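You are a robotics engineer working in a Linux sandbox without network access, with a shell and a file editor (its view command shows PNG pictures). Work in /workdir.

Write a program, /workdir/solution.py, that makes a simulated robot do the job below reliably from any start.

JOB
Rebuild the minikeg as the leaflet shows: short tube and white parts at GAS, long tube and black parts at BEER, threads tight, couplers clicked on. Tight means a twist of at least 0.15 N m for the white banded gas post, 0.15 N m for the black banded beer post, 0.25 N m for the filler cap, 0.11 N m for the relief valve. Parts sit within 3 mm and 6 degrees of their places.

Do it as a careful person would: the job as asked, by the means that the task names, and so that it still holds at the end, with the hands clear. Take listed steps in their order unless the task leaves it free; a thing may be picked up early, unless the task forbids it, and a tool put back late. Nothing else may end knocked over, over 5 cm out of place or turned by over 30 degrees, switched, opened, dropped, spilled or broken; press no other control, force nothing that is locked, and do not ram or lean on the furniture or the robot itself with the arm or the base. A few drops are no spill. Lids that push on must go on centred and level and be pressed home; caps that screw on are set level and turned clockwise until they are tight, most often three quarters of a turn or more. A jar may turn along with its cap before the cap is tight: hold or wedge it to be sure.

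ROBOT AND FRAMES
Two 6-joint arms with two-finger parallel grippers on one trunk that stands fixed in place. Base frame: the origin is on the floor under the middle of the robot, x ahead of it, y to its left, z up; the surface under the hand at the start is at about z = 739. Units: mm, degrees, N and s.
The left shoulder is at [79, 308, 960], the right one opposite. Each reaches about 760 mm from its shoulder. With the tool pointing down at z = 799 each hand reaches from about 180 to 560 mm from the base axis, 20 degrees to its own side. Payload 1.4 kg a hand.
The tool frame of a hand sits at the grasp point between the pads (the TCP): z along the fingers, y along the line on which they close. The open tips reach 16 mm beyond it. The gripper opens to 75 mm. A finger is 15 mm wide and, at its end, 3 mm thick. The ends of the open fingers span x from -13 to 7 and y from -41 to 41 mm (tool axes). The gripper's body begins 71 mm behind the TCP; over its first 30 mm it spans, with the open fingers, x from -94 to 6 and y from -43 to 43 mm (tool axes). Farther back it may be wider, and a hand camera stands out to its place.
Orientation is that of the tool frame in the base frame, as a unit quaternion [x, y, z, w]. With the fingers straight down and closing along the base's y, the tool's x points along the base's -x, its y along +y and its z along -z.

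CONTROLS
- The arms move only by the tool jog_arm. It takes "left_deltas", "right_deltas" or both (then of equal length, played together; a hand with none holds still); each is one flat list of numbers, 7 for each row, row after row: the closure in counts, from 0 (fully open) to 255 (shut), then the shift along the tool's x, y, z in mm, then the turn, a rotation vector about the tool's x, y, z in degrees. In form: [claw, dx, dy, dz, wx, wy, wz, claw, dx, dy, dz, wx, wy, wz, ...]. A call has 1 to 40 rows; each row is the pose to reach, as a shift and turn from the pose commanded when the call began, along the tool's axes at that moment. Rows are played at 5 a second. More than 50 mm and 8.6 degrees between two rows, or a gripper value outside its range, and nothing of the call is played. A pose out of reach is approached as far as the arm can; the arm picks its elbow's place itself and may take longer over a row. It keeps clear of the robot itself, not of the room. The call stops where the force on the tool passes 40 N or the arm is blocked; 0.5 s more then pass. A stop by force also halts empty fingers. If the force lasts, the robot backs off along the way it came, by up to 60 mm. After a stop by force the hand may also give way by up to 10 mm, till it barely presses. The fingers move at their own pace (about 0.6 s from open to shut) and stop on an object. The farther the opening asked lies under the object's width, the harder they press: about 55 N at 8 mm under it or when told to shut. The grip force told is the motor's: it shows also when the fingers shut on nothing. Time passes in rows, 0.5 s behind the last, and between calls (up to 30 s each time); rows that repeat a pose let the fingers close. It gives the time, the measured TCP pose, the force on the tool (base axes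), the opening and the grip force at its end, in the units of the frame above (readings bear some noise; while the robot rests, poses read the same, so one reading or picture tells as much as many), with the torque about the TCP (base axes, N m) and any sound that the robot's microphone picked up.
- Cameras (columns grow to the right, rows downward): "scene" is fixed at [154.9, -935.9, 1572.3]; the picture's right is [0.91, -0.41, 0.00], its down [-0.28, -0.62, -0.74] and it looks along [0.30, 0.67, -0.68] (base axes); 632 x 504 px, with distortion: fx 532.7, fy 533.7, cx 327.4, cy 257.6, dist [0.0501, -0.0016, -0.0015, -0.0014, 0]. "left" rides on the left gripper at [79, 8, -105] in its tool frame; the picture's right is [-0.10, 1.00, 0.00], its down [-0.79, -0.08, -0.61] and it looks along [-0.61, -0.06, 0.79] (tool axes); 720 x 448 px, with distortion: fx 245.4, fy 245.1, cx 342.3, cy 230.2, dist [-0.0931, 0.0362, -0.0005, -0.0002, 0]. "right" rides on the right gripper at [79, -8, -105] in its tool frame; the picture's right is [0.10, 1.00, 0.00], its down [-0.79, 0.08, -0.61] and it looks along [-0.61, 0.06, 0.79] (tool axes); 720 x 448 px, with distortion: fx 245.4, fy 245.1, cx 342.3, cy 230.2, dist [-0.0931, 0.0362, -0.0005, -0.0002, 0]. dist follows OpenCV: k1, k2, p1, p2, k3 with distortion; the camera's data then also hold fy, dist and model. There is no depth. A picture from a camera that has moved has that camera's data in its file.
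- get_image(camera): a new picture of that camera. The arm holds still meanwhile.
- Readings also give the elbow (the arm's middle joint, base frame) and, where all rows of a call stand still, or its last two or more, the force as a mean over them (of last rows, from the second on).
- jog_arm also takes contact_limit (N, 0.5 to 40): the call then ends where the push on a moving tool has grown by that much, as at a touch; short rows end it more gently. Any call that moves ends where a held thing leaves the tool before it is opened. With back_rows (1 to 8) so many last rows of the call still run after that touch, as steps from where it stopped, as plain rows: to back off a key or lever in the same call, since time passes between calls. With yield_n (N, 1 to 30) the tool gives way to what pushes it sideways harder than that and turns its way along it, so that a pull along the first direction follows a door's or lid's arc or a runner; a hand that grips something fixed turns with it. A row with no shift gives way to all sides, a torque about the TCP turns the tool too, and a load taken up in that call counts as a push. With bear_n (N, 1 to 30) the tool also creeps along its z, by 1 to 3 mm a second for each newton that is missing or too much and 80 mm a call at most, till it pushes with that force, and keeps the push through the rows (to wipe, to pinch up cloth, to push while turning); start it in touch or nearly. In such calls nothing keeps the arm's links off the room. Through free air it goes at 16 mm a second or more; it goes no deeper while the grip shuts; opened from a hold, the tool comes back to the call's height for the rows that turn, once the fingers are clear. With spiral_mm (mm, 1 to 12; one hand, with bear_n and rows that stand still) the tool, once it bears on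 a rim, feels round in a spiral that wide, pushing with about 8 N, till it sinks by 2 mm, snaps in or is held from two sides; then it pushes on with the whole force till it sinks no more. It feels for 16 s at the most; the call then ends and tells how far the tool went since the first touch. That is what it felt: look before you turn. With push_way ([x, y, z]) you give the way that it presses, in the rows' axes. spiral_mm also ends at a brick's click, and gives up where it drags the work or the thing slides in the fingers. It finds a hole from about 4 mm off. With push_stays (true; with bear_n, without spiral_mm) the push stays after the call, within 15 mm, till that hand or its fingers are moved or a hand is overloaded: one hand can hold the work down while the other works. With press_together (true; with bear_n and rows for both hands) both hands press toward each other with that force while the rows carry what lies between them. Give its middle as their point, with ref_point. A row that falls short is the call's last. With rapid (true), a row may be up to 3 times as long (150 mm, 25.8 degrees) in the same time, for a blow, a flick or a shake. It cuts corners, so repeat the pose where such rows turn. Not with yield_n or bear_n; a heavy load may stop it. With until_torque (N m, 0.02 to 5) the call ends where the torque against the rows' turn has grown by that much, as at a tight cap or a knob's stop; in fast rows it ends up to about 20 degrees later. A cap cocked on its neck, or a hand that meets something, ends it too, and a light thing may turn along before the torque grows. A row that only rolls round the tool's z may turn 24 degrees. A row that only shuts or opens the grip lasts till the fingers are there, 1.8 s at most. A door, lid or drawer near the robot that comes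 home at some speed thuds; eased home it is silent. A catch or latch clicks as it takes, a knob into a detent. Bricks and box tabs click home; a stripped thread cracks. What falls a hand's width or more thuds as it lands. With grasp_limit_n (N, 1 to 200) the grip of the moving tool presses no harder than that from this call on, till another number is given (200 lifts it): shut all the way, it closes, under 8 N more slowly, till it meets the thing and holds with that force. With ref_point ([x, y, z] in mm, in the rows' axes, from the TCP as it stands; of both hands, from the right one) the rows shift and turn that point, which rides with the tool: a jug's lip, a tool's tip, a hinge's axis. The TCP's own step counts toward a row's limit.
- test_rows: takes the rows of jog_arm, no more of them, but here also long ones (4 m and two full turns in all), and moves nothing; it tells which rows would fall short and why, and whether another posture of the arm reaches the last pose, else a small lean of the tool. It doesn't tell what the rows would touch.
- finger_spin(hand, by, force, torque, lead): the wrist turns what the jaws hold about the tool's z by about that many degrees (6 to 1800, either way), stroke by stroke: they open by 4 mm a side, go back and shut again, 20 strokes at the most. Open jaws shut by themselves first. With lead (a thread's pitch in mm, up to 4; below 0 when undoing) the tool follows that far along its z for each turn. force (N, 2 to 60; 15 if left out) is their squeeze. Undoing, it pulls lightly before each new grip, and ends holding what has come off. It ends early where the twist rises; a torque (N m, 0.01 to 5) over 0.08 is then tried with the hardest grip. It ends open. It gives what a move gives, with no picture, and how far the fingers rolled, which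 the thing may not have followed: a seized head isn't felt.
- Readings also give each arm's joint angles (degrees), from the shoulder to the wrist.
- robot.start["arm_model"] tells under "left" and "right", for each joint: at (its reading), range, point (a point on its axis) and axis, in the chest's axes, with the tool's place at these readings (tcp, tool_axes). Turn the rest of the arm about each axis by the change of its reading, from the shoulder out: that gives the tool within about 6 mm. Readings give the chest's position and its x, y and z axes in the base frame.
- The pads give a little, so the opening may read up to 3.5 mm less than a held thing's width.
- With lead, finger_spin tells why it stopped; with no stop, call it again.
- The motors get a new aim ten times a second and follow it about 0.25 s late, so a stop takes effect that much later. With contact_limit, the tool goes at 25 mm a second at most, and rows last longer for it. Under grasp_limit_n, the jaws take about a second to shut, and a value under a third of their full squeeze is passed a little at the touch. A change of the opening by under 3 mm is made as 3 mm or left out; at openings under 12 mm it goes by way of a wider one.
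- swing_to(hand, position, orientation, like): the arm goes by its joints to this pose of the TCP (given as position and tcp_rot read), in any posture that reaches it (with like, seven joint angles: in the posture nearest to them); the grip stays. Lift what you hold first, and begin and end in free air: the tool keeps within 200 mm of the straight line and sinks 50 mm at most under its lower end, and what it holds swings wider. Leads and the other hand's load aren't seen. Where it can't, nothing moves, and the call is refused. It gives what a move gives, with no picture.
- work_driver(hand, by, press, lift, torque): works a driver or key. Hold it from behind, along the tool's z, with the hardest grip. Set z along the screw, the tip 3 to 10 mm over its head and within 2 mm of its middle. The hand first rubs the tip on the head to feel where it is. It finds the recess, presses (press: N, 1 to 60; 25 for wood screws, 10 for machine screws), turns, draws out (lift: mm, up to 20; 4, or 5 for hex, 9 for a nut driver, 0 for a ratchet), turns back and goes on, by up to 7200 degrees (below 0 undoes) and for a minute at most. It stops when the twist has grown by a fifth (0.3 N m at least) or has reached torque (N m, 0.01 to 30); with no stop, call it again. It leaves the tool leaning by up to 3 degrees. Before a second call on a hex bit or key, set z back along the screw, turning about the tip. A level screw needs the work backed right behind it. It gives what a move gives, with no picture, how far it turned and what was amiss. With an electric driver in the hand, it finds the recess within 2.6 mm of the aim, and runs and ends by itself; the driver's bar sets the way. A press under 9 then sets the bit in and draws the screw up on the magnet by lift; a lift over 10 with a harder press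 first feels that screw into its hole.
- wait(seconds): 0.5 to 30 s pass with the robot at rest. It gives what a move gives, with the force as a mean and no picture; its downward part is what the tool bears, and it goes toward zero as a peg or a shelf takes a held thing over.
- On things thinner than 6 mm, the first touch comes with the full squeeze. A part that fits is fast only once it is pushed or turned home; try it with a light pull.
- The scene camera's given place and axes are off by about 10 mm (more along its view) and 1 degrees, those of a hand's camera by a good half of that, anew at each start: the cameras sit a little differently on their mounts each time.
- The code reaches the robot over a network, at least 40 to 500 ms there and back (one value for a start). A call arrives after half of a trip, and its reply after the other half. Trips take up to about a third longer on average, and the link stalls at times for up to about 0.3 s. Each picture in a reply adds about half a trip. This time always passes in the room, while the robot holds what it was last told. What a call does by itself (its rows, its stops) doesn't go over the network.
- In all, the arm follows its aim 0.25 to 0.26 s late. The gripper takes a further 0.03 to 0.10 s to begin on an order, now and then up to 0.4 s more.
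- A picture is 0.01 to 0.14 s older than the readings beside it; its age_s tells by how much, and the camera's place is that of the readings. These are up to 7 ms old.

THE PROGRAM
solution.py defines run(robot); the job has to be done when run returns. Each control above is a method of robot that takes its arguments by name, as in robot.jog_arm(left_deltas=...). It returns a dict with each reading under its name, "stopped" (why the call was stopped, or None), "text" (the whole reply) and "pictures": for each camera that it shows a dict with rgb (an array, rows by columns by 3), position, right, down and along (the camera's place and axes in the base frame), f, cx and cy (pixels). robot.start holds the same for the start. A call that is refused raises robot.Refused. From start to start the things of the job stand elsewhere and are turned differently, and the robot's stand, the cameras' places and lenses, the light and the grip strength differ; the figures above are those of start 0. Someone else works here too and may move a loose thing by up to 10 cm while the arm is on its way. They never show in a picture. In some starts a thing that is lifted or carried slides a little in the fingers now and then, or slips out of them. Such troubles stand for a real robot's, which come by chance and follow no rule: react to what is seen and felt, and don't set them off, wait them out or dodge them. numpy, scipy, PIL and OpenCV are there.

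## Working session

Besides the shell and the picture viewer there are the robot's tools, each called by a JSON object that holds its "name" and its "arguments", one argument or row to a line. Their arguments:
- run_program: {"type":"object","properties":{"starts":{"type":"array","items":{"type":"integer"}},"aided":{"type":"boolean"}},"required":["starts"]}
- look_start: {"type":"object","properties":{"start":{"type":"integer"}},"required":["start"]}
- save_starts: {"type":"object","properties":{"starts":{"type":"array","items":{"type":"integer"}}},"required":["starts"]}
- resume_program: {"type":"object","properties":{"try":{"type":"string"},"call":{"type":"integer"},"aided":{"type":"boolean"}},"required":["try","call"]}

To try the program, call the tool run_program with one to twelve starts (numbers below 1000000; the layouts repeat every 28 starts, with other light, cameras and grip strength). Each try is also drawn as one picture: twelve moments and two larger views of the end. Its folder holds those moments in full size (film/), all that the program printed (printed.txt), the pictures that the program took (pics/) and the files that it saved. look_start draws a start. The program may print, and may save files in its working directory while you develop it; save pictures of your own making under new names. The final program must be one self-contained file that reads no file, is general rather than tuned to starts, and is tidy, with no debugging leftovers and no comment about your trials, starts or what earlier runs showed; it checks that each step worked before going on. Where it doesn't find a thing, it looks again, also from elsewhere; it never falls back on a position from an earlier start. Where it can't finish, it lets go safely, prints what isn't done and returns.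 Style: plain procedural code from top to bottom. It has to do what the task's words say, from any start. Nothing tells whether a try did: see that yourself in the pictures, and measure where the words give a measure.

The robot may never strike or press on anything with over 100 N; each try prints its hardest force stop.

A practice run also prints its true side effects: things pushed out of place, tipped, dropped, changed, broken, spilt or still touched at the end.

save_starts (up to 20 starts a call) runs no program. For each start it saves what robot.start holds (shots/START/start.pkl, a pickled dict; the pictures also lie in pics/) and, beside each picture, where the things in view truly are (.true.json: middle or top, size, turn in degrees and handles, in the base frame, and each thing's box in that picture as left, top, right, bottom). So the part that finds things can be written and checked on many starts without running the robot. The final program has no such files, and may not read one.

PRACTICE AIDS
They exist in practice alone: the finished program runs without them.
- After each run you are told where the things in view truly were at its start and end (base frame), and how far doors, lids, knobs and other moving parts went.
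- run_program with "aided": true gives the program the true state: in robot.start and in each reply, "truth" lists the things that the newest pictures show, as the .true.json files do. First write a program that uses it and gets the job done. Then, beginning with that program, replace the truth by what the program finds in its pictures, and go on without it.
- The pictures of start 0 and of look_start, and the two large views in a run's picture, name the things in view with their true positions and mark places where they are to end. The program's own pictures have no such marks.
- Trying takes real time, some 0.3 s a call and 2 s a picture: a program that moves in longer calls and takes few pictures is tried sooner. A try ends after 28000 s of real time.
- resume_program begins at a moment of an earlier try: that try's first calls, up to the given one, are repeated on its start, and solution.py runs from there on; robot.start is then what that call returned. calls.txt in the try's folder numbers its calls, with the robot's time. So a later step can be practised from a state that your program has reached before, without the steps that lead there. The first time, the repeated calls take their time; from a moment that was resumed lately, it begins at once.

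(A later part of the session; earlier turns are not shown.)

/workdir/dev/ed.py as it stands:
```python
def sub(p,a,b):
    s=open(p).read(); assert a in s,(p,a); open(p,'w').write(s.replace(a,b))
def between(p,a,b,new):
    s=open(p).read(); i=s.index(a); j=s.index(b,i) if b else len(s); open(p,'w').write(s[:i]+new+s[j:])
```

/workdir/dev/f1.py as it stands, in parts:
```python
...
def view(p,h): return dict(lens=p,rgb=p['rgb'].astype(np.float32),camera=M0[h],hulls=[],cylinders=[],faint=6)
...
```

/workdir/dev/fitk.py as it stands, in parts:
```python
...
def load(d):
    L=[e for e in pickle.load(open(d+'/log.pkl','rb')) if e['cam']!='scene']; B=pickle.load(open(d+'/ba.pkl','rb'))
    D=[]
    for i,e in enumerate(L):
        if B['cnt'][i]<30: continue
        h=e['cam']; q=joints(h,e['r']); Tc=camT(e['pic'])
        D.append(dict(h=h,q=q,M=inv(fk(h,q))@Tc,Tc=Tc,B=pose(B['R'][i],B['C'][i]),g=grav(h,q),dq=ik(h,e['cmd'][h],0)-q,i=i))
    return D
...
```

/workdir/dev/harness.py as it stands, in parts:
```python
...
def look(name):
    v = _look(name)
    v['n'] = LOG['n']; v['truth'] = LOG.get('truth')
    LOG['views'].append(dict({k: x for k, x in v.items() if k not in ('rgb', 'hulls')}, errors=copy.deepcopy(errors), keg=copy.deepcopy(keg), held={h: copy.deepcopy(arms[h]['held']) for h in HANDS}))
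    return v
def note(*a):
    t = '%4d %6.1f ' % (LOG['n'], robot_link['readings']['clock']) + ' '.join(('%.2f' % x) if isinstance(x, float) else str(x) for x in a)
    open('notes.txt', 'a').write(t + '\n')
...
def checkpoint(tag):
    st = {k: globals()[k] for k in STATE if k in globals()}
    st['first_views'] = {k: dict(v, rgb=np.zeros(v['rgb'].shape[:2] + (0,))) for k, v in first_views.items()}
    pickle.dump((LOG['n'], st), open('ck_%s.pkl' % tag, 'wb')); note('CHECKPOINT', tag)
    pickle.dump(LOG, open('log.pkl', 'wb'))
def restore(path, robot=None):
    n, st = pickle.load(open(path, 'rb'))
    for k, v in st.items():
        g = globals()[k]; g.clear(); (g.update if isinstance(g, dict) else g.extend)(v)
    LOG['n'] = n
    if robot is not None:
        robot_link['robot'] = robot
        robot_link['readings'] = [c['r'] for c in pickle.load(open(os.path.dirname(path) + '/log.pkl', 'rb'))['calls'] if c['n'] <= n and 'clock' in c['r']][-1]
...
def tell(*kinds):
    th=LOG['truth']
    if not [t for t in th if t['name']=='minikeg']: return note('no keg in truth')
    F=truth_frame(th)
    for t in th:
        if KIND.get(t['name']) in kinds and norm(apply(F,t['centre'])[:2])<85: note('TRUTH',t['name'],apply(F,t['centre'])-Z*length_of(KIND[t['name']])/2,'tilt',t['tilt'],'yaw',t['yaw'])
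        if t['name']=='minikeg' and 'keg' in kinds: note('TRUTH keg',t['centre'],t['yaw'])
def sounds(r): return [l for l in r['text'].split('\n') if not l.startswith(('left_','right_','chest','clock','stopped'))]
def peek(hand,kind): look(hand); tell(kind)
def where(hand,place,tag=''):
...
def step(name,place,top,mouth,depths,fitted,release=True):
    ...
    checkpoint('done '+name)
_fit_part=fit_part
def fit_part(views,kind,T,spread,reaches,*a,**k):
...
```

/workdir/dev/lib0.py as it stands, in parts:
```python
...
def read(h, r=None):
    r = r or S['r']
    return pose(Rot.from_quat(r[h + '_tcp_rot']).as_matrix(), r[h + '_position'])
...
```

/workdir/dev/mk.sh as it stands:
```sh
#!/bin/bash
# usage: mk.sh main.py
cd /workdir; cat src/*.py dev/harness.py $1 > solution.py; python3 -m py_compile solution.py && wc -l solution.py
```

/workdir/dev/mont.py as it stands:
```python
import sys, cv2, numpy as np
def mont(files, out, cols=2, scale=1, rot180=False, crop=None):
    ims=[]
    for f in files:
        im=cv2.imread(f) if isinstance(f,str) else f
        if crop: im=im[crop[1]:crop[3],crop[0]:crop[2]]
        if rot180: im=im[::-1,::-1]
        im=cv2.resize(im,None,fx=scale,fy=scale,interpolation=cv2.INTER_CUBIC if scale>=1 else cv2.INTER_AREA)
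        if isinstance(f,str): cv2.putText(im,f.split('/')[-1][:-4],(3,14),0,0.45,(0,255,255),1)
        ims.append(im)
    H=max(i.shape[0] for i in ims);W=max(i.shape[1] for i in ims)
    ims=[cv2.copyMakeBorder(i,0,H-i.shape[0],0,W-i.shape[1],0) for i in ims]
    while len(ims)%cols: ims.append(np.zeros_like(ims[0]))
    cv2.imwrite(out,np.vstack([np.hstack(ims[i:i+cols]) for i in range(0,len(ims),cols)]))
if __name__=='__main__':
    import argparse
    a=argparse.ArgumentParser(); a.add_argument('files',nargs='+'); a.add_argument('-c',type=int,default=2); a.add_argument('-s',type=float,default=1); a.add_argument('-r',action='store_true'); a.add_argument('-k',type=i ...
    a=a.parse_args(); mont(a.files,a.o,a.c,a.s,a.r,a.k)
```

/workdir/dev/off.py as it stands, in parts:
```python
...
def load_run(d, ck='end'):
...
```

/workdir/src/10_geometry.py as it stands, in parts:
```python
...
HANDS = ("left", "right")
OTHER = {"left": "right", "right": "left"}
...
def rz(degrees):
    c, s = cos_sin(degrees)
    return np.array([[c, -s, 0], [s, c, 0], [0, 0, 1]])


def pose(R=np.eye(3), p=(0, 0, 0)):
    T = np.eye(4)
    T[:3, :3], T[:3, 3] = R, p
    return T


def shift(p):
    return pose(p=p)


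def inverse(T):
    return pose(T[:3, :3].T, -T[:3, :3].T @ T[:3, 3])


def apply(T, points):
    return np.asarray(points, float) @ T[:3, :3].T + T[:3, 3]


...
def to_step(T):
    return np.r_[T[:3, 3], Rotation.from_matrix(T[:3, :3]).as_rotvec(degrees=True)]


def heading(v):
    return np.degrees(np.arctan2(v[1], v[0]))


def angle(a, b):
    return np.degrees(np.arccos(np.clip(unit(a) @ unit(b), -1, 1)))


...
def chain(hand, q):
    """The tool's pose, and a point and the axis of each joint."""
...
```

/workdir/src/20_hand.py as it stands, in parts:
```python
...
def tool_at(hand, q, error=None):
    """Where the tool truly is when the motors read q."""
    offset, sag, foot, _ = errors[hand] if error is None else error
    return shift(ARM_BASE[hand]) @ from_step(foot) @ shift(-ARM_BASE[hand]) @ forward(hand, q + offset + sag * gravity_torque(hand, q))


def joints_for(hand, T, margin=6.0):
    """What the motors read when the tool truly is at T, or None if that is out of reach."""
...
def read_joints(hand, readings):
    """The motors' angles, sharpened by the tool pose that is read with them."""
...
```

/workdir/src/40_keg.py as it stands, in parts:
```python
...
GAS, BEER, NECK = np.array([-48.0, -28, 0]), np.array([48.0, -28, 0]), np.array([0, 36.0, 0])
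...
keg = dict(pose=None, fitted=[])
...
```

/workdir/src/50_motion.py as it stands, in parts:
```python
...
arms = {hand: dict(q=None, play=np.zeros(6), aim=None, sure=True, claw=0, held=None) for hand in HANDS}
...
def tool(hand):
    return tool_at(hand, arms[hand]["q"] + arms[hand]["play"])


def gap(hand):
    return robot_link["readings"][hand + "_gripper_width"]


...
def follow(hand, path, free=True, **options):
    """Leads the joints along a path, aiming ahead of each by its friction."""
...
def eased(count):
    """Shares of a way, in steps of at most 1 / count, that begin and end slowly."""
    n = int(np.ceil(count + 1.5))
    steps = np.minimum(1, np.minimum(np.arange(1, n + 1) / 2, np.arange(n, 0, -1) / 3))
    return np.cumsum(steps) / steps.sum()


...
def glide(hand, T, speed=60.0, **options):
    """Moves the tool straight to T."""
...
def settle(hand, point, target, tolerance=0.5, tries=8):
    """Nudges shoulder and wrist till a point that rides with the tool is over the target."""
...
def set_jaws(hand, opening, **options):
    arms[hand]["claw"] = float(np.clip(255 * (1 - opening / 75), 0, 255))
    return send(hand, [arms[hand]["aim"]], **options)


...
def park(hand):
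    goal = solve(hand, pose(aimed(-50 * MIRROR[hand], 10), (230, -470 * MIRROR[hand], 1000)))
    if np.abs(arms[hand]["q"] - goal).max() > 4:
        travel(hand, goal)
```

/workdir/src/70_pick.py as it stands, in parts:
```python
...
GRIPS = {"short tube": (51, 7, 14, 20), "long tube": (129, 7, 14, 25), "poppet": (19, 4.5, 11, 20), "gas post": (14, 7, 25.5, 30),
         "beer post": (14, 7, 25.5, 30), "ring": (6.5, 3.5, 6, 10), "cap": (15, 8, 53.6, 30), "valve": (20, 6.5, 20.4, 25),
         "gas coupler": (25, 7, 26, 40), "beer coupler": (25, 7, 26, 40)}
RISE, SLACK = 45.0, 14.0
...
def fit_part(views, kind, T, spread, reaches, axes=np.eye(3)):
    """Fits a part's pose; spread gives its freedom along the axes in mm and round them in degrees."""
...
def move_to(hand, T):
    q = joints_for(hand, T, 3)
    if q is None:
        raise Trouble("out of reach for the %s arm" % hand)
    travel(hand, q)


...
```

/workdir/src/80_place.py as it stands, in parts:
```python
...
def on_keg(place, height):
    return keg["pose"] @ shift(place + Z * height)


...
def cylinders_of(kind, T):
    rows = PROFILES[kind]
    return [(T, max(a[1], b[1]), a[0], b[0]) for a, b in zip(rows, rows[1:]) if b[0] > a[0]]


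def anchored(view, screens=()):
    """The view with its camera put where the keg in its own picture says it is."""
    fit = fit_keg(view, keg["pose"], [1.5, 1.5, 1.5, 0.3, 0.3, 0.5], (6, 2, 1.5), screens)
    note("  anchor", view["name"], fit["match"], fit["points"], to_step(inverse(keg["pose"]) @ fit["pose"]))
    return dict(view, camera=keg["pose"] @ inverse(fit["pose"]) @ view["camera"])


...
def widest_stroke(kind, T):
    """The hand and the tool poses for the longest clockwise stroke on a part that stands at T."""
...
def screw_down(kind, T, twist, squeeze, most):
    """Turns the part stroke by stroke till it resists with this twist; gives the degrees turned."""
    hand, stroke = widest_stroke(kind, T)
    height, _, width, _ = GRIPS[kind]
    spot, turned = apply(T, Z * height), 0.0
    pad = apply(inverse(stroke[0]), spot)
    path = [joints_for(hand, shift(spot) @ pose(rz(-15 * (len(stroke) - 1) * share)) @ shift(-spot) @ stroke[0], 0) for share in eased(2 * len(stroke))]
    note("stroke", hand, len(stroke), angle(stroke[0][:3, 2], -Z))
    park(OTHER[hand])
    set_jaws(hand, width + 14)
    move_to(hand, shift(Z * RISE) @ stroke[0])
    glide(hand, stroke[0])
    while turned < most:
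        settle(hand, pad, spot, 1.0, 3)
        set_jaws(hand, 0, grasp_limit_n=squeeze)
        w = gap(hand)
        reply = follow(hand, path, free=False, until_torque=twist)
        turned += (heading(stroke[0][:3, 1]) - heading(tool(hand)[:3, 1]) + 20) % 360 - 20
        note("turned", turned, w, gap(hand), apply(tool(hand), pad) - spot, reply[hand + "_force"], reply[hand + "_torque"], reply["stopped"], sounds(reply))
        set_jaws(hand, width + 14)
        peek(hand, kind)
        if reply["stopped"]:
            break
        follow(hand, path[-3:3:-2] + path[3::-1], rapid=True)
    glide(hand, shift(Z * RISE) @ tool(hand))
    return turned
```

```bash
cd /workdir; grep -v anchor runs/024_start8/notes.txt | cut -c1-230
```

```text
 197  308.9 PLAN gas post right [75  0] 7.50
 204  321.2 pick fit gas post 0.53 489 [-0.01 -1.01 -1.78 -0.96 -1.78  0.12] [0.53 0.42 0.52 0.42]
 207  326.9 at grasp [-0.95  0.09  0.47 -0.18 -0.07  0.16]
 208  328.4 width 24.80 26.10
 209  330.6 lifted 24.80 None
 214  342.4 held fit 0.43 334 [ 3.12 -0.18 -1.85  0.03  2.17 -0.07] [0.43 0.42 0.33 0.29 0.29 0.28]
 217  347.7 settle 0.39
 219  347.7 held fit 0.34 327 [-2.32 -1.29 -1.3  -0.3   2.19  1.36] [0.34 0.32 0.3  0.31 0.27 0.25]
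 221  350.6 settle 0.32
 221  350.6  tip [ 0.19 -0.25 18.85] axis [1.42 2.22] F [0.2, -0.4, 0.9] w 24.80 None ["right joints allow a turn about the tool's z of: [100.0, -130.0]"]
 221  350.6 TRUTH white banded gas post [-48.  -27.   17.5] tilt 1 yaw -164.00
 221  350.6 CHECKPOINT lined gas post
 222  352.4 6 tip [ 0.35  0.83 14.7 ] axis [ 0.64 -0.86] F [-1.7, -2.0, 4.2] w 24.80 None ["right joints allow a turn about the tool's z of: [100.0, -130.0]"]
 223  354.4 10 tip [-0.45  2.1  13.96] axis [ 1.28 -1.42] F [-3.4, -4.8, 4.7] w 24.80 None ["right joints allow a turn about the tool's z of: [100.0, -130.0]"]
 224  356.4 12 tip [-1.38  3.32 13.01] axis [ 1.11 -1.52] F [-3.6, -4.9, 5.9] w 24.80 None ["right joints allow a turn about the tool's z of: [100.0, -130.0]"]
 226  356.4 held fit 0.45 221 [ 0.48 -1.52 -0.9   0.46 10.86 -3.54] [0.45 0.44 0.28 0.46 0.28 0.34]
 226  356.4  tip [ 1.68  0.39 11.91] axis [-4.69  8.28] F [-3.6, -4.9, 5.9] w 24.80 None ["right joints allow a turn about the tool's z of: [100.0, -130.0]"]
 226  356.4 TRUTH white banded gas post [-49.  -24.   12.5] tilt 9 yaw -167.00
 226  356.4 CHECKPOINT down gas post
 231  361.7 TRUTH white banded gas post [-49.  -27.    8.5] tilt 6 yaw -165.00
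 231  361.7 REST 0.50 [ 0.07 -0.56  7.  ] [-3.45  3.38]
 231  361.7 CHECKPOINT done gas post
 231  361.7 stroke left 15 10.00
 240  387.0 turned 209.71 24.20 24.20 [-0.04  1.41  0.87] [-3.0, 2.7, -1.8] [-0.1, -0.04, 0.06] None ["left joints allow a turn about the tool's z of: [10.0, -230.0]"]
 242  388.3 TRUTH white banded gas post [-48.  -29.    8.5] tilt 4 yaw -15.00
 247  405.1 turned 419.29 24.20 24.20 [-0.4   2.59 -3.85] [-5.3, 5.4, -1.7] [-0.27, -0.29, 0.08] None ["left joints allow a turn about the tool's z of: [10.0, -230.0]"]
 249  406.1 TRUTH white banded gas post [-48.  -27.    4.5] tilt 0 yaw 134.00
 255  424.6 turned 628.46 24.20 24.20 [ 0.86  2.22 -0.02] [-1.4, 1.2, -0.7] [-0.11, -0.02, 0.1] None ["left joints allow a turn about the tool's z of: [10.0, -230.0]"]
 257  425.7 TRUTH white banded gas post [-48.  -27.    4.5] tilt 0 yaw -73.00
 261  444.2 turned 837.96 24.50 24.20 [ 0.26  2.23 -0.02] [-1.6, 2.0, -0.8] [0.02, 0.06, 0.06] None ["left joints allow a turn about the tool's z of: [10.0, -230.0]"]
 263  445.3 TRUTH white banded gas post [-48.  -27.    3.5] tilt 0 yaw 79.00
 268  465.8 turned 1047.51 24.50 24.20 [-0.04  1.26  0.9 ] [2.0, -2.1, -0.2] [0.06, 0.07, 0.02] None ["left joints allow a turn about the tool's z of: [10.0, -230.0]"]
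 270  466.9 TRUTH white banded gas post [-48.  -27.    2.5] tilt 0 yaw -128.00
 274  485.0 turned 1257.09 24.50 24.50 [0.33 2.44 0.07] [-3.3, 3.5, -0.2] [-0.06, -0.02, 0.07] None ["left joints allow a turn about the tool's z of: [10.0, -230.0]"]
 276  486.1 TRUTH white banded gas post [-48.  -27.    1.5] tilt 0 yaw 25.00
 281  501.6 turned 1466.32 24.50 24.00 [0.91 2.7  0.62] [-2.5, 3.0, -0.8] [-0.09, -0.01, 0.1] None ["left joints allow a turn about the tool's z of: [10.0, -230.0]"]
 283  502.6 TRUTH white banded gas post [-47.52 -27.83   1.5 ] tilt 0 yaw -20.00
 285  509.3 CHECKPOINT post1
 285  509.3 PLAN beer post left [60  0] 6.14
 291  516.6 pick fit beer post 0.58 383 [-1.32  0.39 -1.66 -0.28  0.04  0.28] [0.57 0.57 0.58 0.39]
 295  524.0 at grasp [-0.76  0.15 -0.46  0.09 -0.04  0.06]
 296  525.7 width 25.00 27.30
 297  528.0 lifted 25.00 None
 302  540.5 held fit 0.51 266 [ 0.58 -0.11  0.03 -0.74 -2.04  1.28] [0.51 0.49 0.46 0.42 0.36 0.36]
 305  545.8 settle 0.57
 307  545.8 held fit 0.53 317 [ 0.17 -1.09 -0.78  1.04  2.84 -1.6 ] [0.51 0.52 0.48 0.53 0.35 0.37]
 315  555.1 settle 0.51
 315  555.1  tip [-0.51 -0.05 18.2 ] axis [0.66 3.  ] F [-1.3, -0.7, -0.1] w 25.00 None ["left joints allow a turn about the tool's z of: [120.0, -110.0]"]
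 315  555.1 TRUTH black banded beer post [ 48.45 -25.16  19.5 ] tilt 2 yaw 134.00
 315  555.1 CHECKPOINT lined beer post
 316  557.1 6 tip [-0.1   0.32 12.03] axis [-0.25 -0.04] F [-1.1, 1.3, 3.6] w 25.00 None ["left joints allow a turn about the tool's z of: [120.0, -110.0]"]
 317  558.8 10 tip [ 0.13  0.19 11.77] axis [-0.4  -0.16] F [-2.7, 3.4, 6.4] w 25.00 None ["left joints allow a turn about the tool's z of: [120.0, -110.0]"]
 318  560.7 12 tip [ 0.09  0.33 11.6 ] axis [-0.54 -0.27] F [-3.7, 4.4, 6.4] w 25.00 None ["left joints allow a turn about the tool's z of: [120.0, -110.0]"]
 320  560.7 held fit 0.51 308 [-0.8  -1.01 -1.14 -0.68  0.9   1.23] [0.51 0.51 0.49 0.49 0.42 0.33]
 320  560.7  tip [-0.05 -0.73 12.64] axis [ 1.09 -0.64] F [-3.7, 4.4, 6.4] w 25.00 None ["left joints allow a turn about the tool's z of: [120.0, -110.0]"]
 320  560.7 TRUTH black banded beer post [ 48.  -28.   13.5] tilt 1 yaw 134.00
 320  560.7 CHECKPOINT down beer post
 325  565.3 TRUTH black banded beer post [ 49.  -27.    8.5] tilt 6 yaw 134.00
 325  565.3 REST 0.41 [-2.   -1.55  6.86] [5.01 2.99]
 325  565.3 CHECKPOINT done beer post
 325  565.3 stroke right 15 10.00
 332  586.0 turned 209.42 24.80 24.80 [-1.    0.73 -1.63] [-2.5, -1.6, 0.9] [-0.02, -0.05, 0.03] None ["right joints allow a turn about the tool's z of: [10.0, -230.0]"]
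 334  587.0 TRUTH black banded beer post [ 46.  -28.    8.5] tilt 6 yaw -75.00
 339  603.3 turned 419.00 24.80 24.80 [-0.46  0.1  -0.96] [-4.0, -2.6, -0.6] [-0.04, -0.06, 0.01] None ["right joints allow a turn about the tool's z of: [10.0, -230.0]"]
 341  604.4 TRUTH black banded beer post [ 50.  -27.    8.5] tilt 7 yaw 80.00
 345  619.7 turned 628.63 24.50 24.50 [-1.    1.27 -1.49] [-2.1, -1.3, -0.2] [-0.05, -0.07, 0.09] None ["right joints allow a turn about the tool's z of: [10.0, -230.0]"]
 347  620.8 TRUTH black banded beer post [ 48.  -28.    5.5] tilt 0 yaw -123.00
 351  639.2 turned 838.14 24.20 24.20 [-1.78  1.72 -0.24] [-5.2, -2.5, 0.2] [0.11, -0.17, 0.09] None ["right joints allow a turn about the tool's z of: [10.0, -230.0]"]
 353  640.3 TRUTH black banded beer post [ 48.  -28.    4.5] tilt 0 yaw 30.00
 357  655.5 turned 1047.48 24.20 24.20 [-1.62  1.25 -0.44] [-4.7, -3.5, -0.3] [-0.01, -0.24, 0.07] None ["right joints allow a turn about the tool's z of: [10.0, -230.0]"]
 359  656.4 TRUTH black banded beer post [ 48.  -28.    4.5] tilt 0 yaw -178.00
 363  674.9 turned 1256.74 24.50 24.20 [-1.28  0.67 -0.63] [-4.5, -3.2, -0.3] [0.02, -0.24, 0.04] None ["right joints allow a turn about the tool's z of: [10.0, -230.0]"]
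 365  675.9 TRUTH black banded beer post [ 48.48 -27.16   3.5 ] tilt 0 yaw -26.00
 369  694.4 turned 1466.24 24.50 24.50 [-1.29  0.96 -0.41] [-1.6, -1.1, 0.7] [0.06, -0.23, 0.1] None ["right joints allow a turn about the tool's z of: [10.0, -230.0]"]
 371  695.5 TRUTH black banded beer post [ 48.48 -27.16   2.5 ] tilt 0 yaw 126.00
 373  702.1 CHECKPOINT posts
 373  702.1 PLAN ring right [0 0] 8.43
 379  709.5 pick fit ring 0.67 398 [ 0.8  -0.59  0.88  0.34 -0.52  0.  ] [0.67 0.67]
 382  716.1 at grasp [ 0.07  0.31 -0.08 -0.12  0.06 -0.06]
 383  718.3 width 5.20 12.90
 384  720.6 lifted 5.50 None
 389  735.7 held fit 0.69 323 [ 2.94  1.45  1.37  0.25 -0.8  -0.  ] [0.69 0.69 0.67 0.68 0.43 0.41]
 392  740.4 settle 0.61
 394  740.4 held fit 0.68 324 [ 2.07 -0.52  0.15  0.05 -0.33 -0.  ] [0.66 0.68 0.66 0.67 0.36 0.42]
 398  745.4 settle 0.12
 398  745.4  tip [ 0.08  0.09 26.03] axis [-0.96 -0.9 ] F [2.3, 1.6, -0.6] w 5.50 None ["right joints allow a turn about the tool's z of: [30.0, -10.0]"]
 398  745.4 TRUTH sealing ring [ 1.37 36.03 26.  ] tilt 1 yaw 1.00
 398  745.4 CHECKPOINT lined ring
 399  747.1 2 tip [-1.74  0.07 23.  ] axis [ 0.23 -0.28] F [-0.1, 0.3, 2.3] w 5.50 None ["right joints allow a turn about the tool's z of: [30.0, -30.0]"]
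 400  748.7 4 tip [-0.45  0.11 19.21] axis [ 0.07 -0.05] F [1.7, 1.5, 2.1] w 5.50 None ["right joints allow a turn about the tool's z of: [30.0, -30.0]"]
 402  748.7 held fit 0.64 280 [-0.4   0.48  0.46 -0.15 -0.39  0.17] [0.63 0.63 0.62 0.63 0.64 0.5 ]
 402  748.7  tip [-0.19  0.87 18.79] axis [-0.19 -0.36] F [1.7, 1.5, 2.1] w 5.50 None ["right joints allow a turn about the tool's z of: [30.0, -30.0]"]
 402  748.7 TRUTH sealing ring [ 0.37 36.01 19.  ] tilt 2 yaw 1.00
 402  748.7 CHECKPOINT down ring
 407  753.4 TRUTH sealing ring [ 0.37 36.01  1.  ] tilt 0 yaw 2.00
 407  753.4 REST 0.37 [ 0.01  1.4  21.23] [-1.48  3.13]
 407  753.4 CHECKPOINT done ring
 407  753.4 CHECKPOINT ring
 407  753.4 PLAN cap right [15  0] 4.53
 414  764.7 pick fit cap 0.49 450 [ 1.05 -0.3   0.42 -0.06 -0.99  0.  ] [0.48 0.49]
 417  771.4 at grasp [ 0.22 -0.    1.39 -0.07  0.1   0.16]
 418  772.9 width 53.00 30.90
 419  775.2 lifted 53.00 None
 424  791.9 held fit 0.53 291 [-0.25 -0.82  1.14 -0.21  1.24  0.06] [0.53 0.53 0.43 0.53 0.35 0.39]
 427  796.3 settle 0.37
 429  796.3 held fit 0.52 289 [ 0.27  0.16 -0.49 -0.04 -0.72  0.01] [0.52 0.52 0.5  0.51 0.34 0.34]
 433  801.3 settle 0.32
 433  801.3  tip [-0.1  -0.3  25.25] axis [ 0.42 -0.68] F [1.9, 1.4, -0.7] w 53.00 None ["right joints allow a turn about the tool's z of: [110.0, -80.0]"]
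 433  801.3 TRUTH filler cap [-0.63 35.99 26.  ] tilt 1 yaw -53.00
 433  801.3 CHECKPOINT lined cap
 434  803.0 4 tip [ 1.01 -0.66 19.39] axis [-0.08  0.04] F [-2.0, -1.9, -1.6] w 53.00 None ["right joints allow a turn about the tool's z of: [110.0, -50.0]"]
 435  804.7 8 tip [ 0.48 -0.8  15.97] axis [-0.13  0.  ] F [-0.4, -1.2, 0.3] w 53.00 None ["right joints allow a turn about the tool's z of: [110.0, -50.0]"]
 436  806.4 12 tip [ 0.67 -0.27 14.4 ] axis [-0.06 -0.03] F [1.4, 0.6, 3.0] w 53.00 None ["right joints allow a turn about the tool's z of: [110.0, -60.0]"]
 437  808.1 16 tip [ 0.45 -0.34 14.19] axis [-0.06 -0.04] F [4.5, 2.9, 7.1] w 53.00 None ["right joints allow a turn about the tool's z of: [110.0, -50.0]"]
 439  808.1 held fit 0.55 290 [-0.18  0.18  0.45 -0.04  0.37  0.01] [0.55 0.55 0.55 0.54 0.37 0.36]
 439  808.1  tip [ 0.21 -0.32 13.78] axis [-0.2  0.3] F [4.5, 2.9, 7.1] w 53.00 None ["right joints allow a turn about the tool's z of: [110.0, -50.0]"]
 439  808.1 TRUTH filler cap [-0.63 35.99 15.  ] tilt 0 yaw -52.00
 439  808.1 CHECKPOINT down cap
 444  814.2 TRUTH filler cap [-0.63 35.99 15.  ] tilt 0 yaw -52.00
 444  814.2 REST 0.49 [ 0.33 -0.03 13.77] [-0.87 -0.7 ]
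 444  814.2 CHECKPOINT done cap
 444  814.2 CHECKPOINT end
```

```bash
cd /workdir; cat > tmp/q.py <<'EOF'
import pickle,sys
L=pickle.load(open('runs/%s/log.pkl'%sys.argv[1],'rb')); h=sys.argv[2]
for c in L['calls']:
    if int(sys.argv[3])<=c['n']<=int(sys.argv[4]) and 'clock' in c['r']:
        r=c['r']; print(c['n'],c['name'],c['kw'],r['clock'],'w',r[h+'_gripper_width'],'g',r[h+'_grip_force'],r[h+'_force'],r[h+'_torque'],r[h+'_joint angles'][-1],r['stopped'],[l for l in r['text'].split('\n') if not l.startswith(('left','right','chest','clock','stopped'))])
EOF
cp tmp/q.py dev/q.py; python3 dev/q.py 024_start8 left 272 284; cat dev/m4.py; grep -v anchor runs/020_start4/notes.txt | cut -c1-170 | tail -32
```

```text
272 jog_arm {'left_deltas': 2} 472.6 w 39.2 g 0.1 [-1.1, 1.1, 1.3] [0.03, 0.04, -0.04] 97.1 None []
273 jog_arm {'left_deltas': 1, 'grasp_limit_n': 40} 474.1 w 24.5 g 35.9 [2.8, -2.8, 2.4] [0.04, 0.05, -0.05] 97.3 None []
274 jog_arm {'left_deltas': 33, 'until_torque': 0.22} 485.0 w 24.5 g 35.9 [-3.3, 3.5, -0.2] [-0.06, -0.02, 0.07] -107.0 None []
275 jog_arm {'left_deltas': 1} 486.1 w 39.5 g 0.0 [-1.0, 0.7, -0.3] [-0.01, 0.08, 0.05] -107.1 None []
277 jog_arm {'left_deltas': 18, 'rapid': True} 490.6 w 39.5 g 0.0 [-6.2, 8.5, -2.0] [-0.02, -0.01, -0.06] 96.9 None []
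278 jog_arm {'left_deltas': 2} 491.7 w 39.5 g 0.0 [-1.0, 1.0, 0.2] [-0.01, 0.06, -0.02] 96.8 None []
279 jog_arm {'left_deltas': 2} 492.8 w 39.5 g 0.0 [-2.0, 2.3, -0.6] [-0.04, 0.01, -0.04] 97.0 None []
280 jog_arm {'left_deltas': 1, 'grasp_limit_n': 40} 494.2 w 24.5 g 35.4 [-1.4, 1.7, 0.3] [0.07, 0.04, -0.07] 97.0 None []
281 jog_arm {'left_deltas': 33, 'until_torque': 0.22} 501.6 w 24.0 g 33.4 [-2.5, 3.0, -0.8] [-0.09, -0.01, 0.1] -106.7 None []
282 jog_arm {'left_deltas': 1} 502.6 w 39.0 g 0.1 [-3.5, 4.2, -1.2] [-0.05, -0.02, 0.1] -107.0 None []
284 jog_arm {'left_deltas': 18, 'rapid': True} 507.2 w 39.0 g 0.1 [-2.4, 2.5, -0.8] [0.0, -0.08, -0.09] 97.2 None []
def main(robot):
    restore('/workdir/runs/013_start5/ck_lined poppet2.pkl',robot)
    hand='left'; arm=arms[hand]; g=arm['held']['grip'][:3,3]
    glide(hand,shift(Z*12)@tool(hand))
    def rec(tag):
        v=look(hand); a=anchored(v); B=inverse(on_keg(BEER,0))
        e=apply(B@tool(hand),g); c=apply(B@a['camera']@inverse(mount(hand)),g)
        note('REC',tag,'enc',e,'cam-enc',c-e,'lead',arm['aim']-arm['q'],'dq',arm['q']-q0)
    q0=arm['q'].copy(); rec('start')
    E=np.eye(6)
    for k in range(3): send(hand,[arm['aim']]*2); rec('hold')
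    a=arm['q']+0.2*(arm['aim']-arm['q']); send(hand,[a,a]); rec('centre')
    for j in (5,4,3,1):
        for d in (1,2,0,-1,0):
            b=a+E[j]*(np.sign(d)*FRICTION[j]+d*(.2 if j in(3,4) else .5))
            send(hand,list(np.linspace(arm['aim'],b,4)[1:])+[b]); rec('J%d %2d'%(j+1,d))
 377  647.6 w 24.40 32.50
 377  647.6 CHECKPOINT s1
 378  650.0 -15 [ 0.18  1.13 -1.21  0.26  0.08 -1.18] [-3.7, 3.3, 1.8] [-0.15, 0.0, 0.11] 24.10 None [] lag [-0.36  0.44 -0.31  0.04 -0.27  0.92]
 379  650.0 TRUTH keg [320.0, 79.0, 818.0] -178.00
 379  650.0 TRUTH white banded gas post [-48.02 -28.34   1.5 ] tilt 0 yaw -5.00
 380  652.1 0 [-0.48  0.79 -1.08  0.19 -0.13 -3.28] [-2.2, 1.6, 0.7] [0.0, 0.02, 0.38] 24.10 None [] lag [-0.52  0.26 -0.09 -0.03 -0.17  2.86]
 381  652.1 TRUTH keg [320.0, 79.0, 818.0] -178.00
 381  652.1 TRUTH white banded gas post [-48.02 -28.34   1.5 ] tilt 0 yaw -11.00
 382  654.3 15 [ 0.49  1.07 -0.45  0.16 -0.1  -2.04] [3.4, -1.7, 0.9] [0.01, 0.03, 0.24] 24.40 None [] lag [-0.43 -0.18  0.33 -0.22 -0.18  1.71]
 383  654.3 TRUTH keg [320.0, 79.0, 818.0] -178.00
 383  654.3 TRUTH white banded gas post [-48.02 -28.34   1.5 ] tilt 0 yaw -11.00
 384  656.4 30 [ 0.04  1.1  -0.53  0.18 -0.34 -3.01] [5.8, -4.4, 2.5] [0.03, 0.03, 0.44] 24.10 None [] lag [-0.54 -0.32  0.58 -0.21 -0.41  2.57]
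 385  656.4 TRUTH keg [320.0, 79.0, 818.0] -178.00
 385  656.4 TRUTH white banded gas post [-48.02 -28.34   1.5 ] tilt 0 yaw -11.00
 387  658.6 TRUTH white banded gas post [-48.02 -28.34   1.5 ] tilt 0 yaw -11.00
 388  659.9 settle 0.53
 389  661.5 w 23.70 60.00
 389  661.5 CHECKPOINT s2
 390  663.4 45 [ 0.97  0.43 -0.27  0.29 -0.6  -7.33] [0.2, 0.7, 1.0] [-0.06, -0.11, 0.51] 24.40 None [] lag [-1.02 -0.58  0.95 -0.25 -0.7   6.41]
 391  663.4 TRUTH keg [320.0, 79.0, 818.0] -178.00
 391  663.4 TRUTH white banded gas post [-48.02 -28.34   1.5 ] tilt 0 yaw -11.00
 392  665.5 60 [ 0.12  0.37 -0.26  0.14 -0.6  -6.5 ] [-0.1, -0.8, 1.0] [-0.03, -0.13, 0.42] 23.70 None [] lag [-0.72 -0.87  1.36 -0.42 -0.64  5.88]
 393  665.5 TRUTH keg [320.0, 79.0, 818.0] -178.00
 393  665.5 TRUTH white banded gas post [-48.02 -28.34   1.5 ] tilt 0 yaw -11.00
 394  667.6 75 [ 1.5   0.16 -0.58  0.09 -0.68 -7.2 ] [3.7, -2.1, 1.4] [-0.01, 0.0, 0.55] 24.40 None [] lag [-0.84 -1.    1.62 -0.61 -0.79  6.46]
 395  667.6 TRUTH keg [320.0, 79.0, 818.0] -178.00
 395  667.6 TRUTH white banded gas post [-48.02 -28.34   1.5 ] tilt 0 yaw -11.00
 396  669.8 90 [ 0.38 -0.13 -0.44 -0.11 -0.74 -6.55] [-0.7, -1.1, 1.1] [-0.02, 0.03, 0.47] 23.70 None [] lag [-0.48 -0.98  1.55 -0.51 -0.86  6.15]
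 397  669.8 TRUTH keg [320.0, 79.0, 818.0] -178.00
 397  669.8 TRUTH white banded gas post [-48.02 -28.34   1.5 ] tilt 0 yaw -11.00
 399  671.3 TRUTH white banded gas post [-48.02 -28.34   1.5 ] tilt 0 yaw -11.00
 399  671.3 CHECKPOINT end
```

```bash
cd /workdir; cat > tmp/e.py <<'EOF'
exec(open('/workdir/dev/ed.py').read())
p='dev/harness.py'
sub(p,"not l.startswith(('left_','right_','chest','clock','stopped'))","not l.startswith(('left','right','chest','clock','stopped'))")
sub(p,'''    _fit_part=fit_part''' if False else '''_fit_part=fit_part''','''_fit_part=fit_part''')
p='src/80_place.py'
sub(p,'''reply["stopped"], sounds(reply))
        set_jaws''','''reply["stopped"], sounds(reply), path[-1][5] - arms[hand]["q"][5], reply[hand + "_grip_force"])
        set_jaws''')
sub(p,'''    note("  anchor", view["name"], fit["match"], fit["points"], to_step(inverse(keg["pose"]) @ fit["pose"]))
''','')
sub(p,'peek(hand, kind)','peek(hand, kind, "keg")')
sub('dev/harness.py','def peek(hand,kind): look(hand); tell(kind)','def peek(hand,*kind): look(hand); tell(*kind)')
EOF
python3 tmp/e.py
cat > dev/m5.py <<'EOF'
def main(robot):
    restore('/workdir/runs/024_start8/ck_end.pkl',robot)
    G=[(GAS,13,25),(GAS,9,41)]; B=[(BEER,13,25),(BEER,9,41)]
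    keg['fitted']=G+[(NECK,27,42)]
    screw_down('beer post',on_keg(BEER,3),0.2,200,800)
    keg['fitted']=G+B
    screw_down('cap',on_keg(NECK,12),0.3,200,1600)
    keg['fitted']=G+B+[(NECK,27,36)]; checkpoint('cap')
    step('valve',NECK,36,36,(2,4,6,8),[])
EOF
bash dev/mk.sh dev/m5.py
```

```text
1488 solution.py
```

{"name": "resume_program", "arguments": {
  "try": "runs/024_start8",
  "call": 444,
  "aided": true
}}

```text
start 8: the program ran to its end; ended at 940 s after 76 calls; force stops 0; side effects: none; picture: runs/025_start8/film.png
truly, at the start (base frame, mm): minikeg middle [388.0, -68.0, 814.0], turned -90.0 degrees; short gas tube middle [504.0, 126.0, 764.0], turned -141.0 degrees; poppet valve middle [411.0, 168.0, 752.0], turned -67.0 degrees; long beer tube middle [468.0, 285.0, 809.0], turned -85.0 degrees; poppet valve middle [463.0, 63.0, 752.0], turned 142.0 degrees; sealing ring middle [222.0, -229.0, 742.0], turned 130.0 degrees; white banded gas post middle [200.0, 62.0, 751.0], turned -29.0 degrees; gas coupler middle [478.0, -232.0, 752.0], turned -24.0 degrees; black banded beer post middle [320.0, 346.0, 751.0], turned 81.0 degrees; beer coupler middle [331.0, -453.0, 752.0], turned -55.0 degrees; filler cap middle [327.0, -301.0, 752.0], turned -42.0 degrees; relief valve middle [518.0, 62.0, 748.0], turned 154.0 degrees; parts block middle [365.0, 223.0, 747.0], turned -95.0 degrees; tube rack middle [471.0, 253.0, 756.0], turned -85.0 degrees; leaflet middle [622.0, -394.0, 871.0], turned -96.0 degrees
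truly, at the end (base frame, mm): minikeg middle [388.0, -68.0, 814.0], turned -91.0 degrees; poppet valve middle [360.0, -115.0, 891.0], turned -3.0 degrees; sealing ring middle [424.0, -68.0, 872.0], turned 2.0 degrees; white banded gas post middle [361.0, -20.0, 889.0], turned -20.0 degrees; gas coupler middle [478.0, -232.0, 752.0], turned -24.0 degrees; black banded beer post middle [360.0, -116.0, 889.0], turned -121.0 degrees; beer coupler middle [331.0, -453.0, 752.0], turned -55.0 degrees; filler cap middle [424.0, -68.0, 895.0], turned 132.0 degrees; relief valve middle [424.0, -68.0, 920.0], turned 53.0 degrees; leaflet middle [622.0, -394.0, 871.0], turned -96.0 degrees; parts block middle [365.0, 223.0, 747.0], turned -95.0 degrees; tube rack middle [471.0, 253.0, 756.0], turned -85.0 degrees
cpu 4 real 222 calls 520
```

```bash
cd /workdir; cat runs/025_start8/notes.txt | cut -c1-230
```

```text
 444  814.2 stroke right 15 10.00
 450  835.9 turned 209.32 24.20 24.20 [-1.85  1.6  -0.89] [-2.7, -0.6, -1.3] [-0.09, -0.07, 0.07] None [] 0.43 60.10
 452  837.0 TRUTH keg [388.0, -68.0, 814.0] -91.00
 452  837.0 TRUTH black banded beer post [ 48.48 -27.16   1.5 ] tilt 0 yaw -84.00
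 456  846.4 turned 251.98 24.20 24.50 [-0.33 -1.01  0.57] [-1.7, 0.4, 1.5] [0.04, 0.01, -0.27] stopped in row 9 (right hand): the torque grew by the amount asked; the commanded pose is now the measured one [] 164.09 59.80
 458  847.7 TRUTH keg [388.0, -68.0, 814.0] -91.00
 458  847.7 TRUTH black banded beer post [ 48.48 -27.16   1.5 ] tilt 0 yaw -121.00
 459  850.0 stroke right 10 10.00
 464  862.7 turned 134.10 52.20 52.20 [-1.55  1.68 -2.74] [-6.6, -4.6, -3.1] [0.72, -0.42, 0.1] None [] 0.72 59.40
 466  863.6 TRUTH keg [388.0, -68.0, 814.0] -91.00
 466  863.6 TRUTH filler cap [-0.63 35.99 14.  ] tilt 0 yaw 174.00
 470  872.9 turned 178.91 52.50 52.50 [-2.07  0.29  0.09] [0.6, 0.2, 0.2] [-0.03, 0.04, -0.11] stopped in row 8 (right hand): the torque grew by the amount asked; the commanded pose is now the measured one [] 87.42 59.80
 472  874.0 TRUTH keg [388.0, -68.0, 814.0] -91.00
 472  874.0 TRUTH filler cap [-0.63 35.99 14.  ] tilt 0 yaw 132.00
 473  876.4 CHECKPOINT cap
 473  876.4 PLAN valve left [75  0] 8.16
 480  886.5 pick fit valve 0.41 333 [ 0.94  0.18 -3.91 -0.39  0.18  0.01] [0.41 0.4 ]
 483  894.2 at grasp [ 0.11 -0.14 -2.1  -0.18 -0.15  0.22]
 484  895.7 width 20.00 22.50
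 485  897.8 lifted 20.00 None
 490  908.0 held fit 0.43 201 [-2.81  0.7  -1.9  -0.31  2.11  1.16] [0.43 0.43 0.4  0.43 0.35 0.24]
 499  918.8 settle 2.17
 501  918.8 held fit 0.43 152 [ 2.26 -1.71 -0.91 -0.    1.45 -0.1 ] [0.43 0.43 0.31 0.44 0.31 0.41]
 509  928.1 settle 0.79
 509  928.1  tip [ 0.64  0.46 39.81] axis [2.13 1.7 ] F [1.8, -1.2, -2.0] w 20.00 None []
 509  928.1 TRUTH relief valve [-1.61 34.98 40.  ] tilt 2 yaw 46.00
 509  928.1 CHECKPOINT lined valve
 510  929.8 2 tip [ 1.41  1.61 39.1 ] axis [-0.56 -0.54] F [-0.3, -1.0, 3.2] w 20.00 None []
 511  931.5 4 tip [ 1.85  1.68 37.37] axis [-0.53 -0.86] F [-1.1, 1.1, 2.5] w 20.00 None []
 512  933.1 6 tip [ 1.92  1.73 37.05] axis [-0.7  -0.95] F [-1.7, 0.7, 5.2] w 20.00 None []
 513  935.1 8 tip [ 1.84  1.96 37.01] axis [-0.86 -1.16] F [-2.5, 1.1, 4.8] w 20.00 None []
 515  935.1 held fit 0.42 124 [-0.53  1.1  -2.64  0.01  1.95 -0.22] [0.41 0.42 0.3  0.39 0.38 0.31]
 515  935.1  tip [-1.08  0.58 37.54] axis [0.38 0.36] F [-2.5, 1.1, 4.8] w 20.00 None []
 515  935.1 TRUTH relief valve [-0.63 35.99 37.  ] tilt 0 yaw 53.00
 515  935.1 CHECKPOINT down valve
 520  939.6 TRUTH relief valve [-0.63 35.99 37.  ] tilt 0 yaw 53.00
 520  939.6 REST 0.42 [-0.6   0.94 38.42] [-0.09 -1.46]
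 520  939.6 CHECKPOINT done valve
 520  939.6 CHECKPOINT end
```

```bash
cd /workdir; cat > tmp/q2.py <<'EOF'
exec(open('/workdir/dev/off.py').read())
L=load_run('025_start8','lined valve'); h='left'; g=arms[h]['held']['grip'][:3,3]
last=None
for c in L['calls']:
    if 490<=c['n']<=513 and 'clock' in c['r'] and c['name']=='jog_arm':
        q=read_joints(h,c['r'])
        if last is not None: print(last[0],'tip',last[2],'lead',c['aim'][h]-last[1],'dq',last[3])
        last=(c['n'],q,apply(inverse(on_keg(NECK,39))@tool_at(h,q),g),q-(last[1] if last else q))
print(q); _,p,a=chain(h,q); print(np.radians(np.cross(a,apply(tool_at(h,q),g)-p))@keg['pose'][:3,:3])
EOF
OMP_NUM_THREADS=1 python3 tmp/q2.py
```

```text
491 tip [ 1.99 -1.88  2.6 ] lead [ 0.18  0.87  0.71 -0.07  0.24 -0.53] dq [0. 0. 0. 0. 0. 0.]
492 tip [ 1.86 -1.76  2.29] lead [ 0.16  0.97  0.5   0.99 -0.25 -0.41] dq [-0.03  0.04  0.   -0.01 -0.12  0.04]
493 tip [ 1.94 -1.97  2.18] lead [ 0.13  1.11  0.36  1.62 -0.36 -0.28] dq [-0.02 -0.02 -0.01  0.07 -0.   -0.  ]
494 tip [ 2.05 -2.05  2.08] lead [ 0.11  1.22  0.26  2.28 -0.49 -0.19] dq [-0.02  0.01 -0.01  0.02 -0.   -0.  ]
495 tip [ 1.93 -2.09  1.95] lead [ 0.07  1.36  0.2   2.83 -0.65 -0.11] dq [ 0.01 -0.03 -0.02  0.12  0.   -0.03]
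496 tip [ 1.83 -2.11  1.76] lead [ 0.02  1.46  0.13  3.46 -0.86 -0.09] dq [ 0.03  0.01  0.01 -0.    0.06  0.01]
497 tip [ 2.17 -2.3   1.63] lead [ 0.11  1.58  0.18  3.88 -0.83 -0.03] dq [-0.1  -0.   -0.09  0.19 -0.17 -0.03]
498 tip [ 2.62 -2.63  1.29] lead [ 0.16  1.65  0.22  4.32 -0.99 -0.04] dq [-0.08  0.02 -0.1   0.2  -0.04  0.02]
499 tip [ 2.55 -2.37  1.06] lead [ 0.09  1.69  0.27  4.77 -1.2  -0.03] dq [ 0.01  0.01 -0.11  0.23 -0.03  0.  ]
502 tip [1.95 0.12 0.1 ] lead [ 0.16  1.43  0.47  3.38 -0.88  0.07] dq [-0.1   0.36 -0.28 -0.04 -0.99 -0.09]
503 tip [1.43 0.88 0.81] lead [-0.01 -0.28  0.66  3.07 -0.69  0.02] dq [ 0.13 -0.24 -0.33  0.9   0.08  0.03]
504 tip [1.94 0.34 0.95] lead [ 0.02 -0.49  0.54  3.48  0.13 -0.05] dq [-0.03 -0.06 -0.07  0.22  0.18  0.06]
505 tip [ 2.27 -0.12  0.82] lead [ 0.09 -0.48  0.75  3.    0.15  0.02] dq [-0.08 -0.2  -0.37  1.09 -0.06 -0.06]
506 tip [1.23 0.32 1.3 ] lead [-0.06 -0.44  0.55  3.2  -0.35 -0.02] dq [ 0.12 -0.21 -0.03  0.38  0.02  0.04]
507 tip [1.08 0.32 1.4 ] lead [-0.02 -0.47  0.39  3.5  -0.16  0.  ] dq [-0.02 -0.05 -0.01  0.09 -0.09 -0.02]
508 tip [ 1.68 -0.28  1.37] lead [ 0.08 -0.53  0.29  3.82 -0.11 -0.02] dq [-0.1  -0.   -0.02  0.04  0.    0.02]
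509 tip [ 1.37 -0.22  1.3 ] lead [ 0.   -0.43  0.45  3.4  -0.36 -0.02] dq [ 0.05 -0.16 -0.25  0.77  0.07  0.01]
510 tip [ 1.47  1.47 -0.42] lead [ 0.01  0.85  0.82 -0.26  0.01 -0.25] dq [ 0.21  2.04  2.31 -7.7   0.16 -0.31]
511 tip [ 2.23  1.21 -2.16] lead [ 0.02  0.69  0.66  0.17 -0.06 -0.27] dq [-0.16  0.49  0.13 -0.82 -0.11  0.32]
512 tip [ 2.31  1.25 -2.48] lead [ 0.18  0.84  0.62  0.68  0.36 -0.39] dq [ 0.01  0.18  0.12 -0.49  0.01 -0.09]
[-45.92  21.4  133.09 -57.19   2.07   2.78]
[[-6.28  6.39  0.  ]
 [-0.7  -0.66 -8.61]
 [-3.83 -3.6  -6.93]
 [-1.35 -1.27 -4.14]
 [ 2.23 -2.1  -0.02]
 [-0.83  1.01  0.29]]
```

```bash
cd /workdir; cat > tmp/e.py <<'EOF'
exec(open('/workdir/dev/ed.py').read())
p='src/80_place.py'
between(p,'def screw_down',None,'''def turned_about(spot, degrees, T):
    return shift(spot) @ pose(rz(degrees)) @ shift(-spot) @ T


def screw_down(kind, T, twist, expected):
    """Turns the part stroke by stroke till it resists with well over this twist; tells whether it came to that."""
    hand, stroke = widest_stroke(kind, T)
    height, _, width, _ = GRIPS[kind]
    spot, span = apply(T, Z * height), 15 * (len(stroke) - 1)

    def path(first, last, step):
        return [joints_for(hand, turned_about(spot, -first - (last - first) * share, stroke[0]), 0) for share in eased(abs(last - first) / step)]
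    note("stroke", hand, len(stroke), angle(stroke[0][:3, 2], -Z))
    park(OTHER[hand])
    set_jaws(hand, width + SLACK)
    move_to(hand, shift(Z * RISE) @ stroke[0])
    glide(hand, stroke[0])
    turned, resisted, tight = 0.0, False, False
    for _ in range(30):
        settle(hand, apply(inverse(stroke[0]), spot), spot, 1.0, 2)
        set_jaws(hand, 0, grasp_limit_n=200)
        done = 0
        while (resisted or turned > expected) and done < 30 and not tight:
            reply = follow(hand, path(done, done + 6, 12), free=False)
            done, tight = done + 6, reply[hand + "_torque"][2] > 1.3 * twist + 0.09
            note("  test", done, reply[hand + "_torque"], reply[hand + "_force"], arms[hand]["aim"][5] - arms[hand]["q"][5], sounds(reply))
        if not tight:
            reply = follow(hand, path(done, span, 8), free=False, until_torque=twist + 0.05)
            resisted = bool(reply["stopped"])
        done = (heading(stroke[0][:3, 1]) - heading(tool(hand)[:3, 1]) + 20) % 360 - 20
        turned += done
        note("turned", turned, gap(hand), reply[hand + "_force"], reply[hand + "_torque"], resisted, sounds(reply))
        set_jaws(hand, width + SLACK)
        peek(hand, kind)
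        if tight:
            break
        follow(hand, path(done, 0, 20), rapid=True)
    glide(hand, shift(Z * RISE) @ tool(hand))
    return tight
''')
EOF
python3 tmp/e.py
cat > dev/m5.py <<'EOF'
def rest(kind,place,z):
    P=on_keg(place,z); vs=[anchored(look(h),cylinders_of(kind,P)) for h in HANDS]
    f=fit_part(vs,kind,P,[1,1,4,1,1,1],(12,4,2)); P=inverse(on_keg(place,0))@f['pose']; note('REST',f['match'],P[:3,3],np.degrees(P[:2,2])); return P[2,3]
def main(robot):
    restore('/workdir/runs/025_start8/ck_cap.pkl',robot)
    G=[(GAS,13,25),(GAS,9,41)]; B=[(BEER,13,25),(BEER,9,41)]
    keg['fitted']=G+B
    screw_down('cap',on_keg(NECK,12),0.25,900)
    z=rest('cap',NECK,10)
    keg['fitted']=G+B+[(NECK,27,z+28)]; checkpoint('cap')
    step('valve',NECK,z+28,z+28,(3,6,8),[])
    screw_down('valve',on_keg(NECK,z+22),0.11,900); rest('valve',NECK,z+20)
    keg['fitted']+=[(NECK,10.4,z+52)]; checkpoint('valve')
    step('gas coupler',GAS,41,41,(4,8,12,16,20,25,30,35),[])
EOF
bash dev/mk.sh dev/m5.py
```

```text
1506 solution.py
```

{"name": "resume_program", "arguments": {
  "try": "runs/025_start8",
  "call": 473,
  "aided": true
}}

```text
start 8: the program ran to its end; ended at 1580 s after 446 calls; force stops 0; side effects: none; picture: runs/026_start8/film.png
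truly, at the start (base frame, mm): minikeg middle [388.0, -68.0, 814.0], turned -90.0 degrees; short gas tube middle [504.0, 126.0, 764.0], turned -141.0 degrees; poppet valve middle [411.0, 168.0, 752.0], turned -67.0 degrees; long beer tube middle [468.0, 285.0, 809.0], turned -85.0 degrees; poppet valve middle [463.0, 63.0, 752.0], turned 142.0 degrees; sealing ring middle [222.0, -229.0, 742.0], turned 130.0 degrees; white banded gas post middle [200.0, 62.0, 751.0], turned -29.0 degrees; gas coupler middle [478.0, -232.0, 752.0], turned -24.0 degrees; black banded beer post middle [320.0, 346.0, 751.0], turned 81.0 degrees; beer coupler middle [331.0, -453.0, 752.0], turned -55.0 degrees; filler cap middle [327.0, -301.0, 752.0], turned -42.0 degrees; relief valve middle [518.0, 62.0, 748.0], turned 154.0 degrees; parts block middle [365.0, 223.0, 747.0], turned -95.0 degrees; tube rack middle [471.0, 253.0, 756.0], turned -85.0 degrees; leaflet middle [622.0, -394.0, 871.0], turned -96.0 degrees
truly, at the end (base frame, mm): minikeg middle [433.0, -69.0, 814.0], turned -64.0 degrees; sealing ring middle [465.0, -53.0, 872.0], turned 28.0 degrees; white banded gas post middle [386.0, -38.0, 889.0], turned 7.0 degrees; gas coupler middle [272.0, 47.0, 752.0], turned 52.0 degrees; black banded beer post middle [429.0, -125.0, 889.0], turned -94.0 degrees; beer coupler middle [331.0, -453.0, 752.0], turned -55.0 degrees; filler cap middle [465.0, -53.0, 890.0], turned -30.0 degrees; relief valve middle [465.0, -53.0, 915.0], turned 54.0 degrees; parts block middle [365.0, 223.0, 747.0], turned -95.0 degrees; tube rack middle [471.0, 253.0, 756.0], turned -85.0 degrees; leaflet middle [622.0, -394.0, 871.0], turned -96.0 degrees
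cpu 15 real 664 calls 919
```

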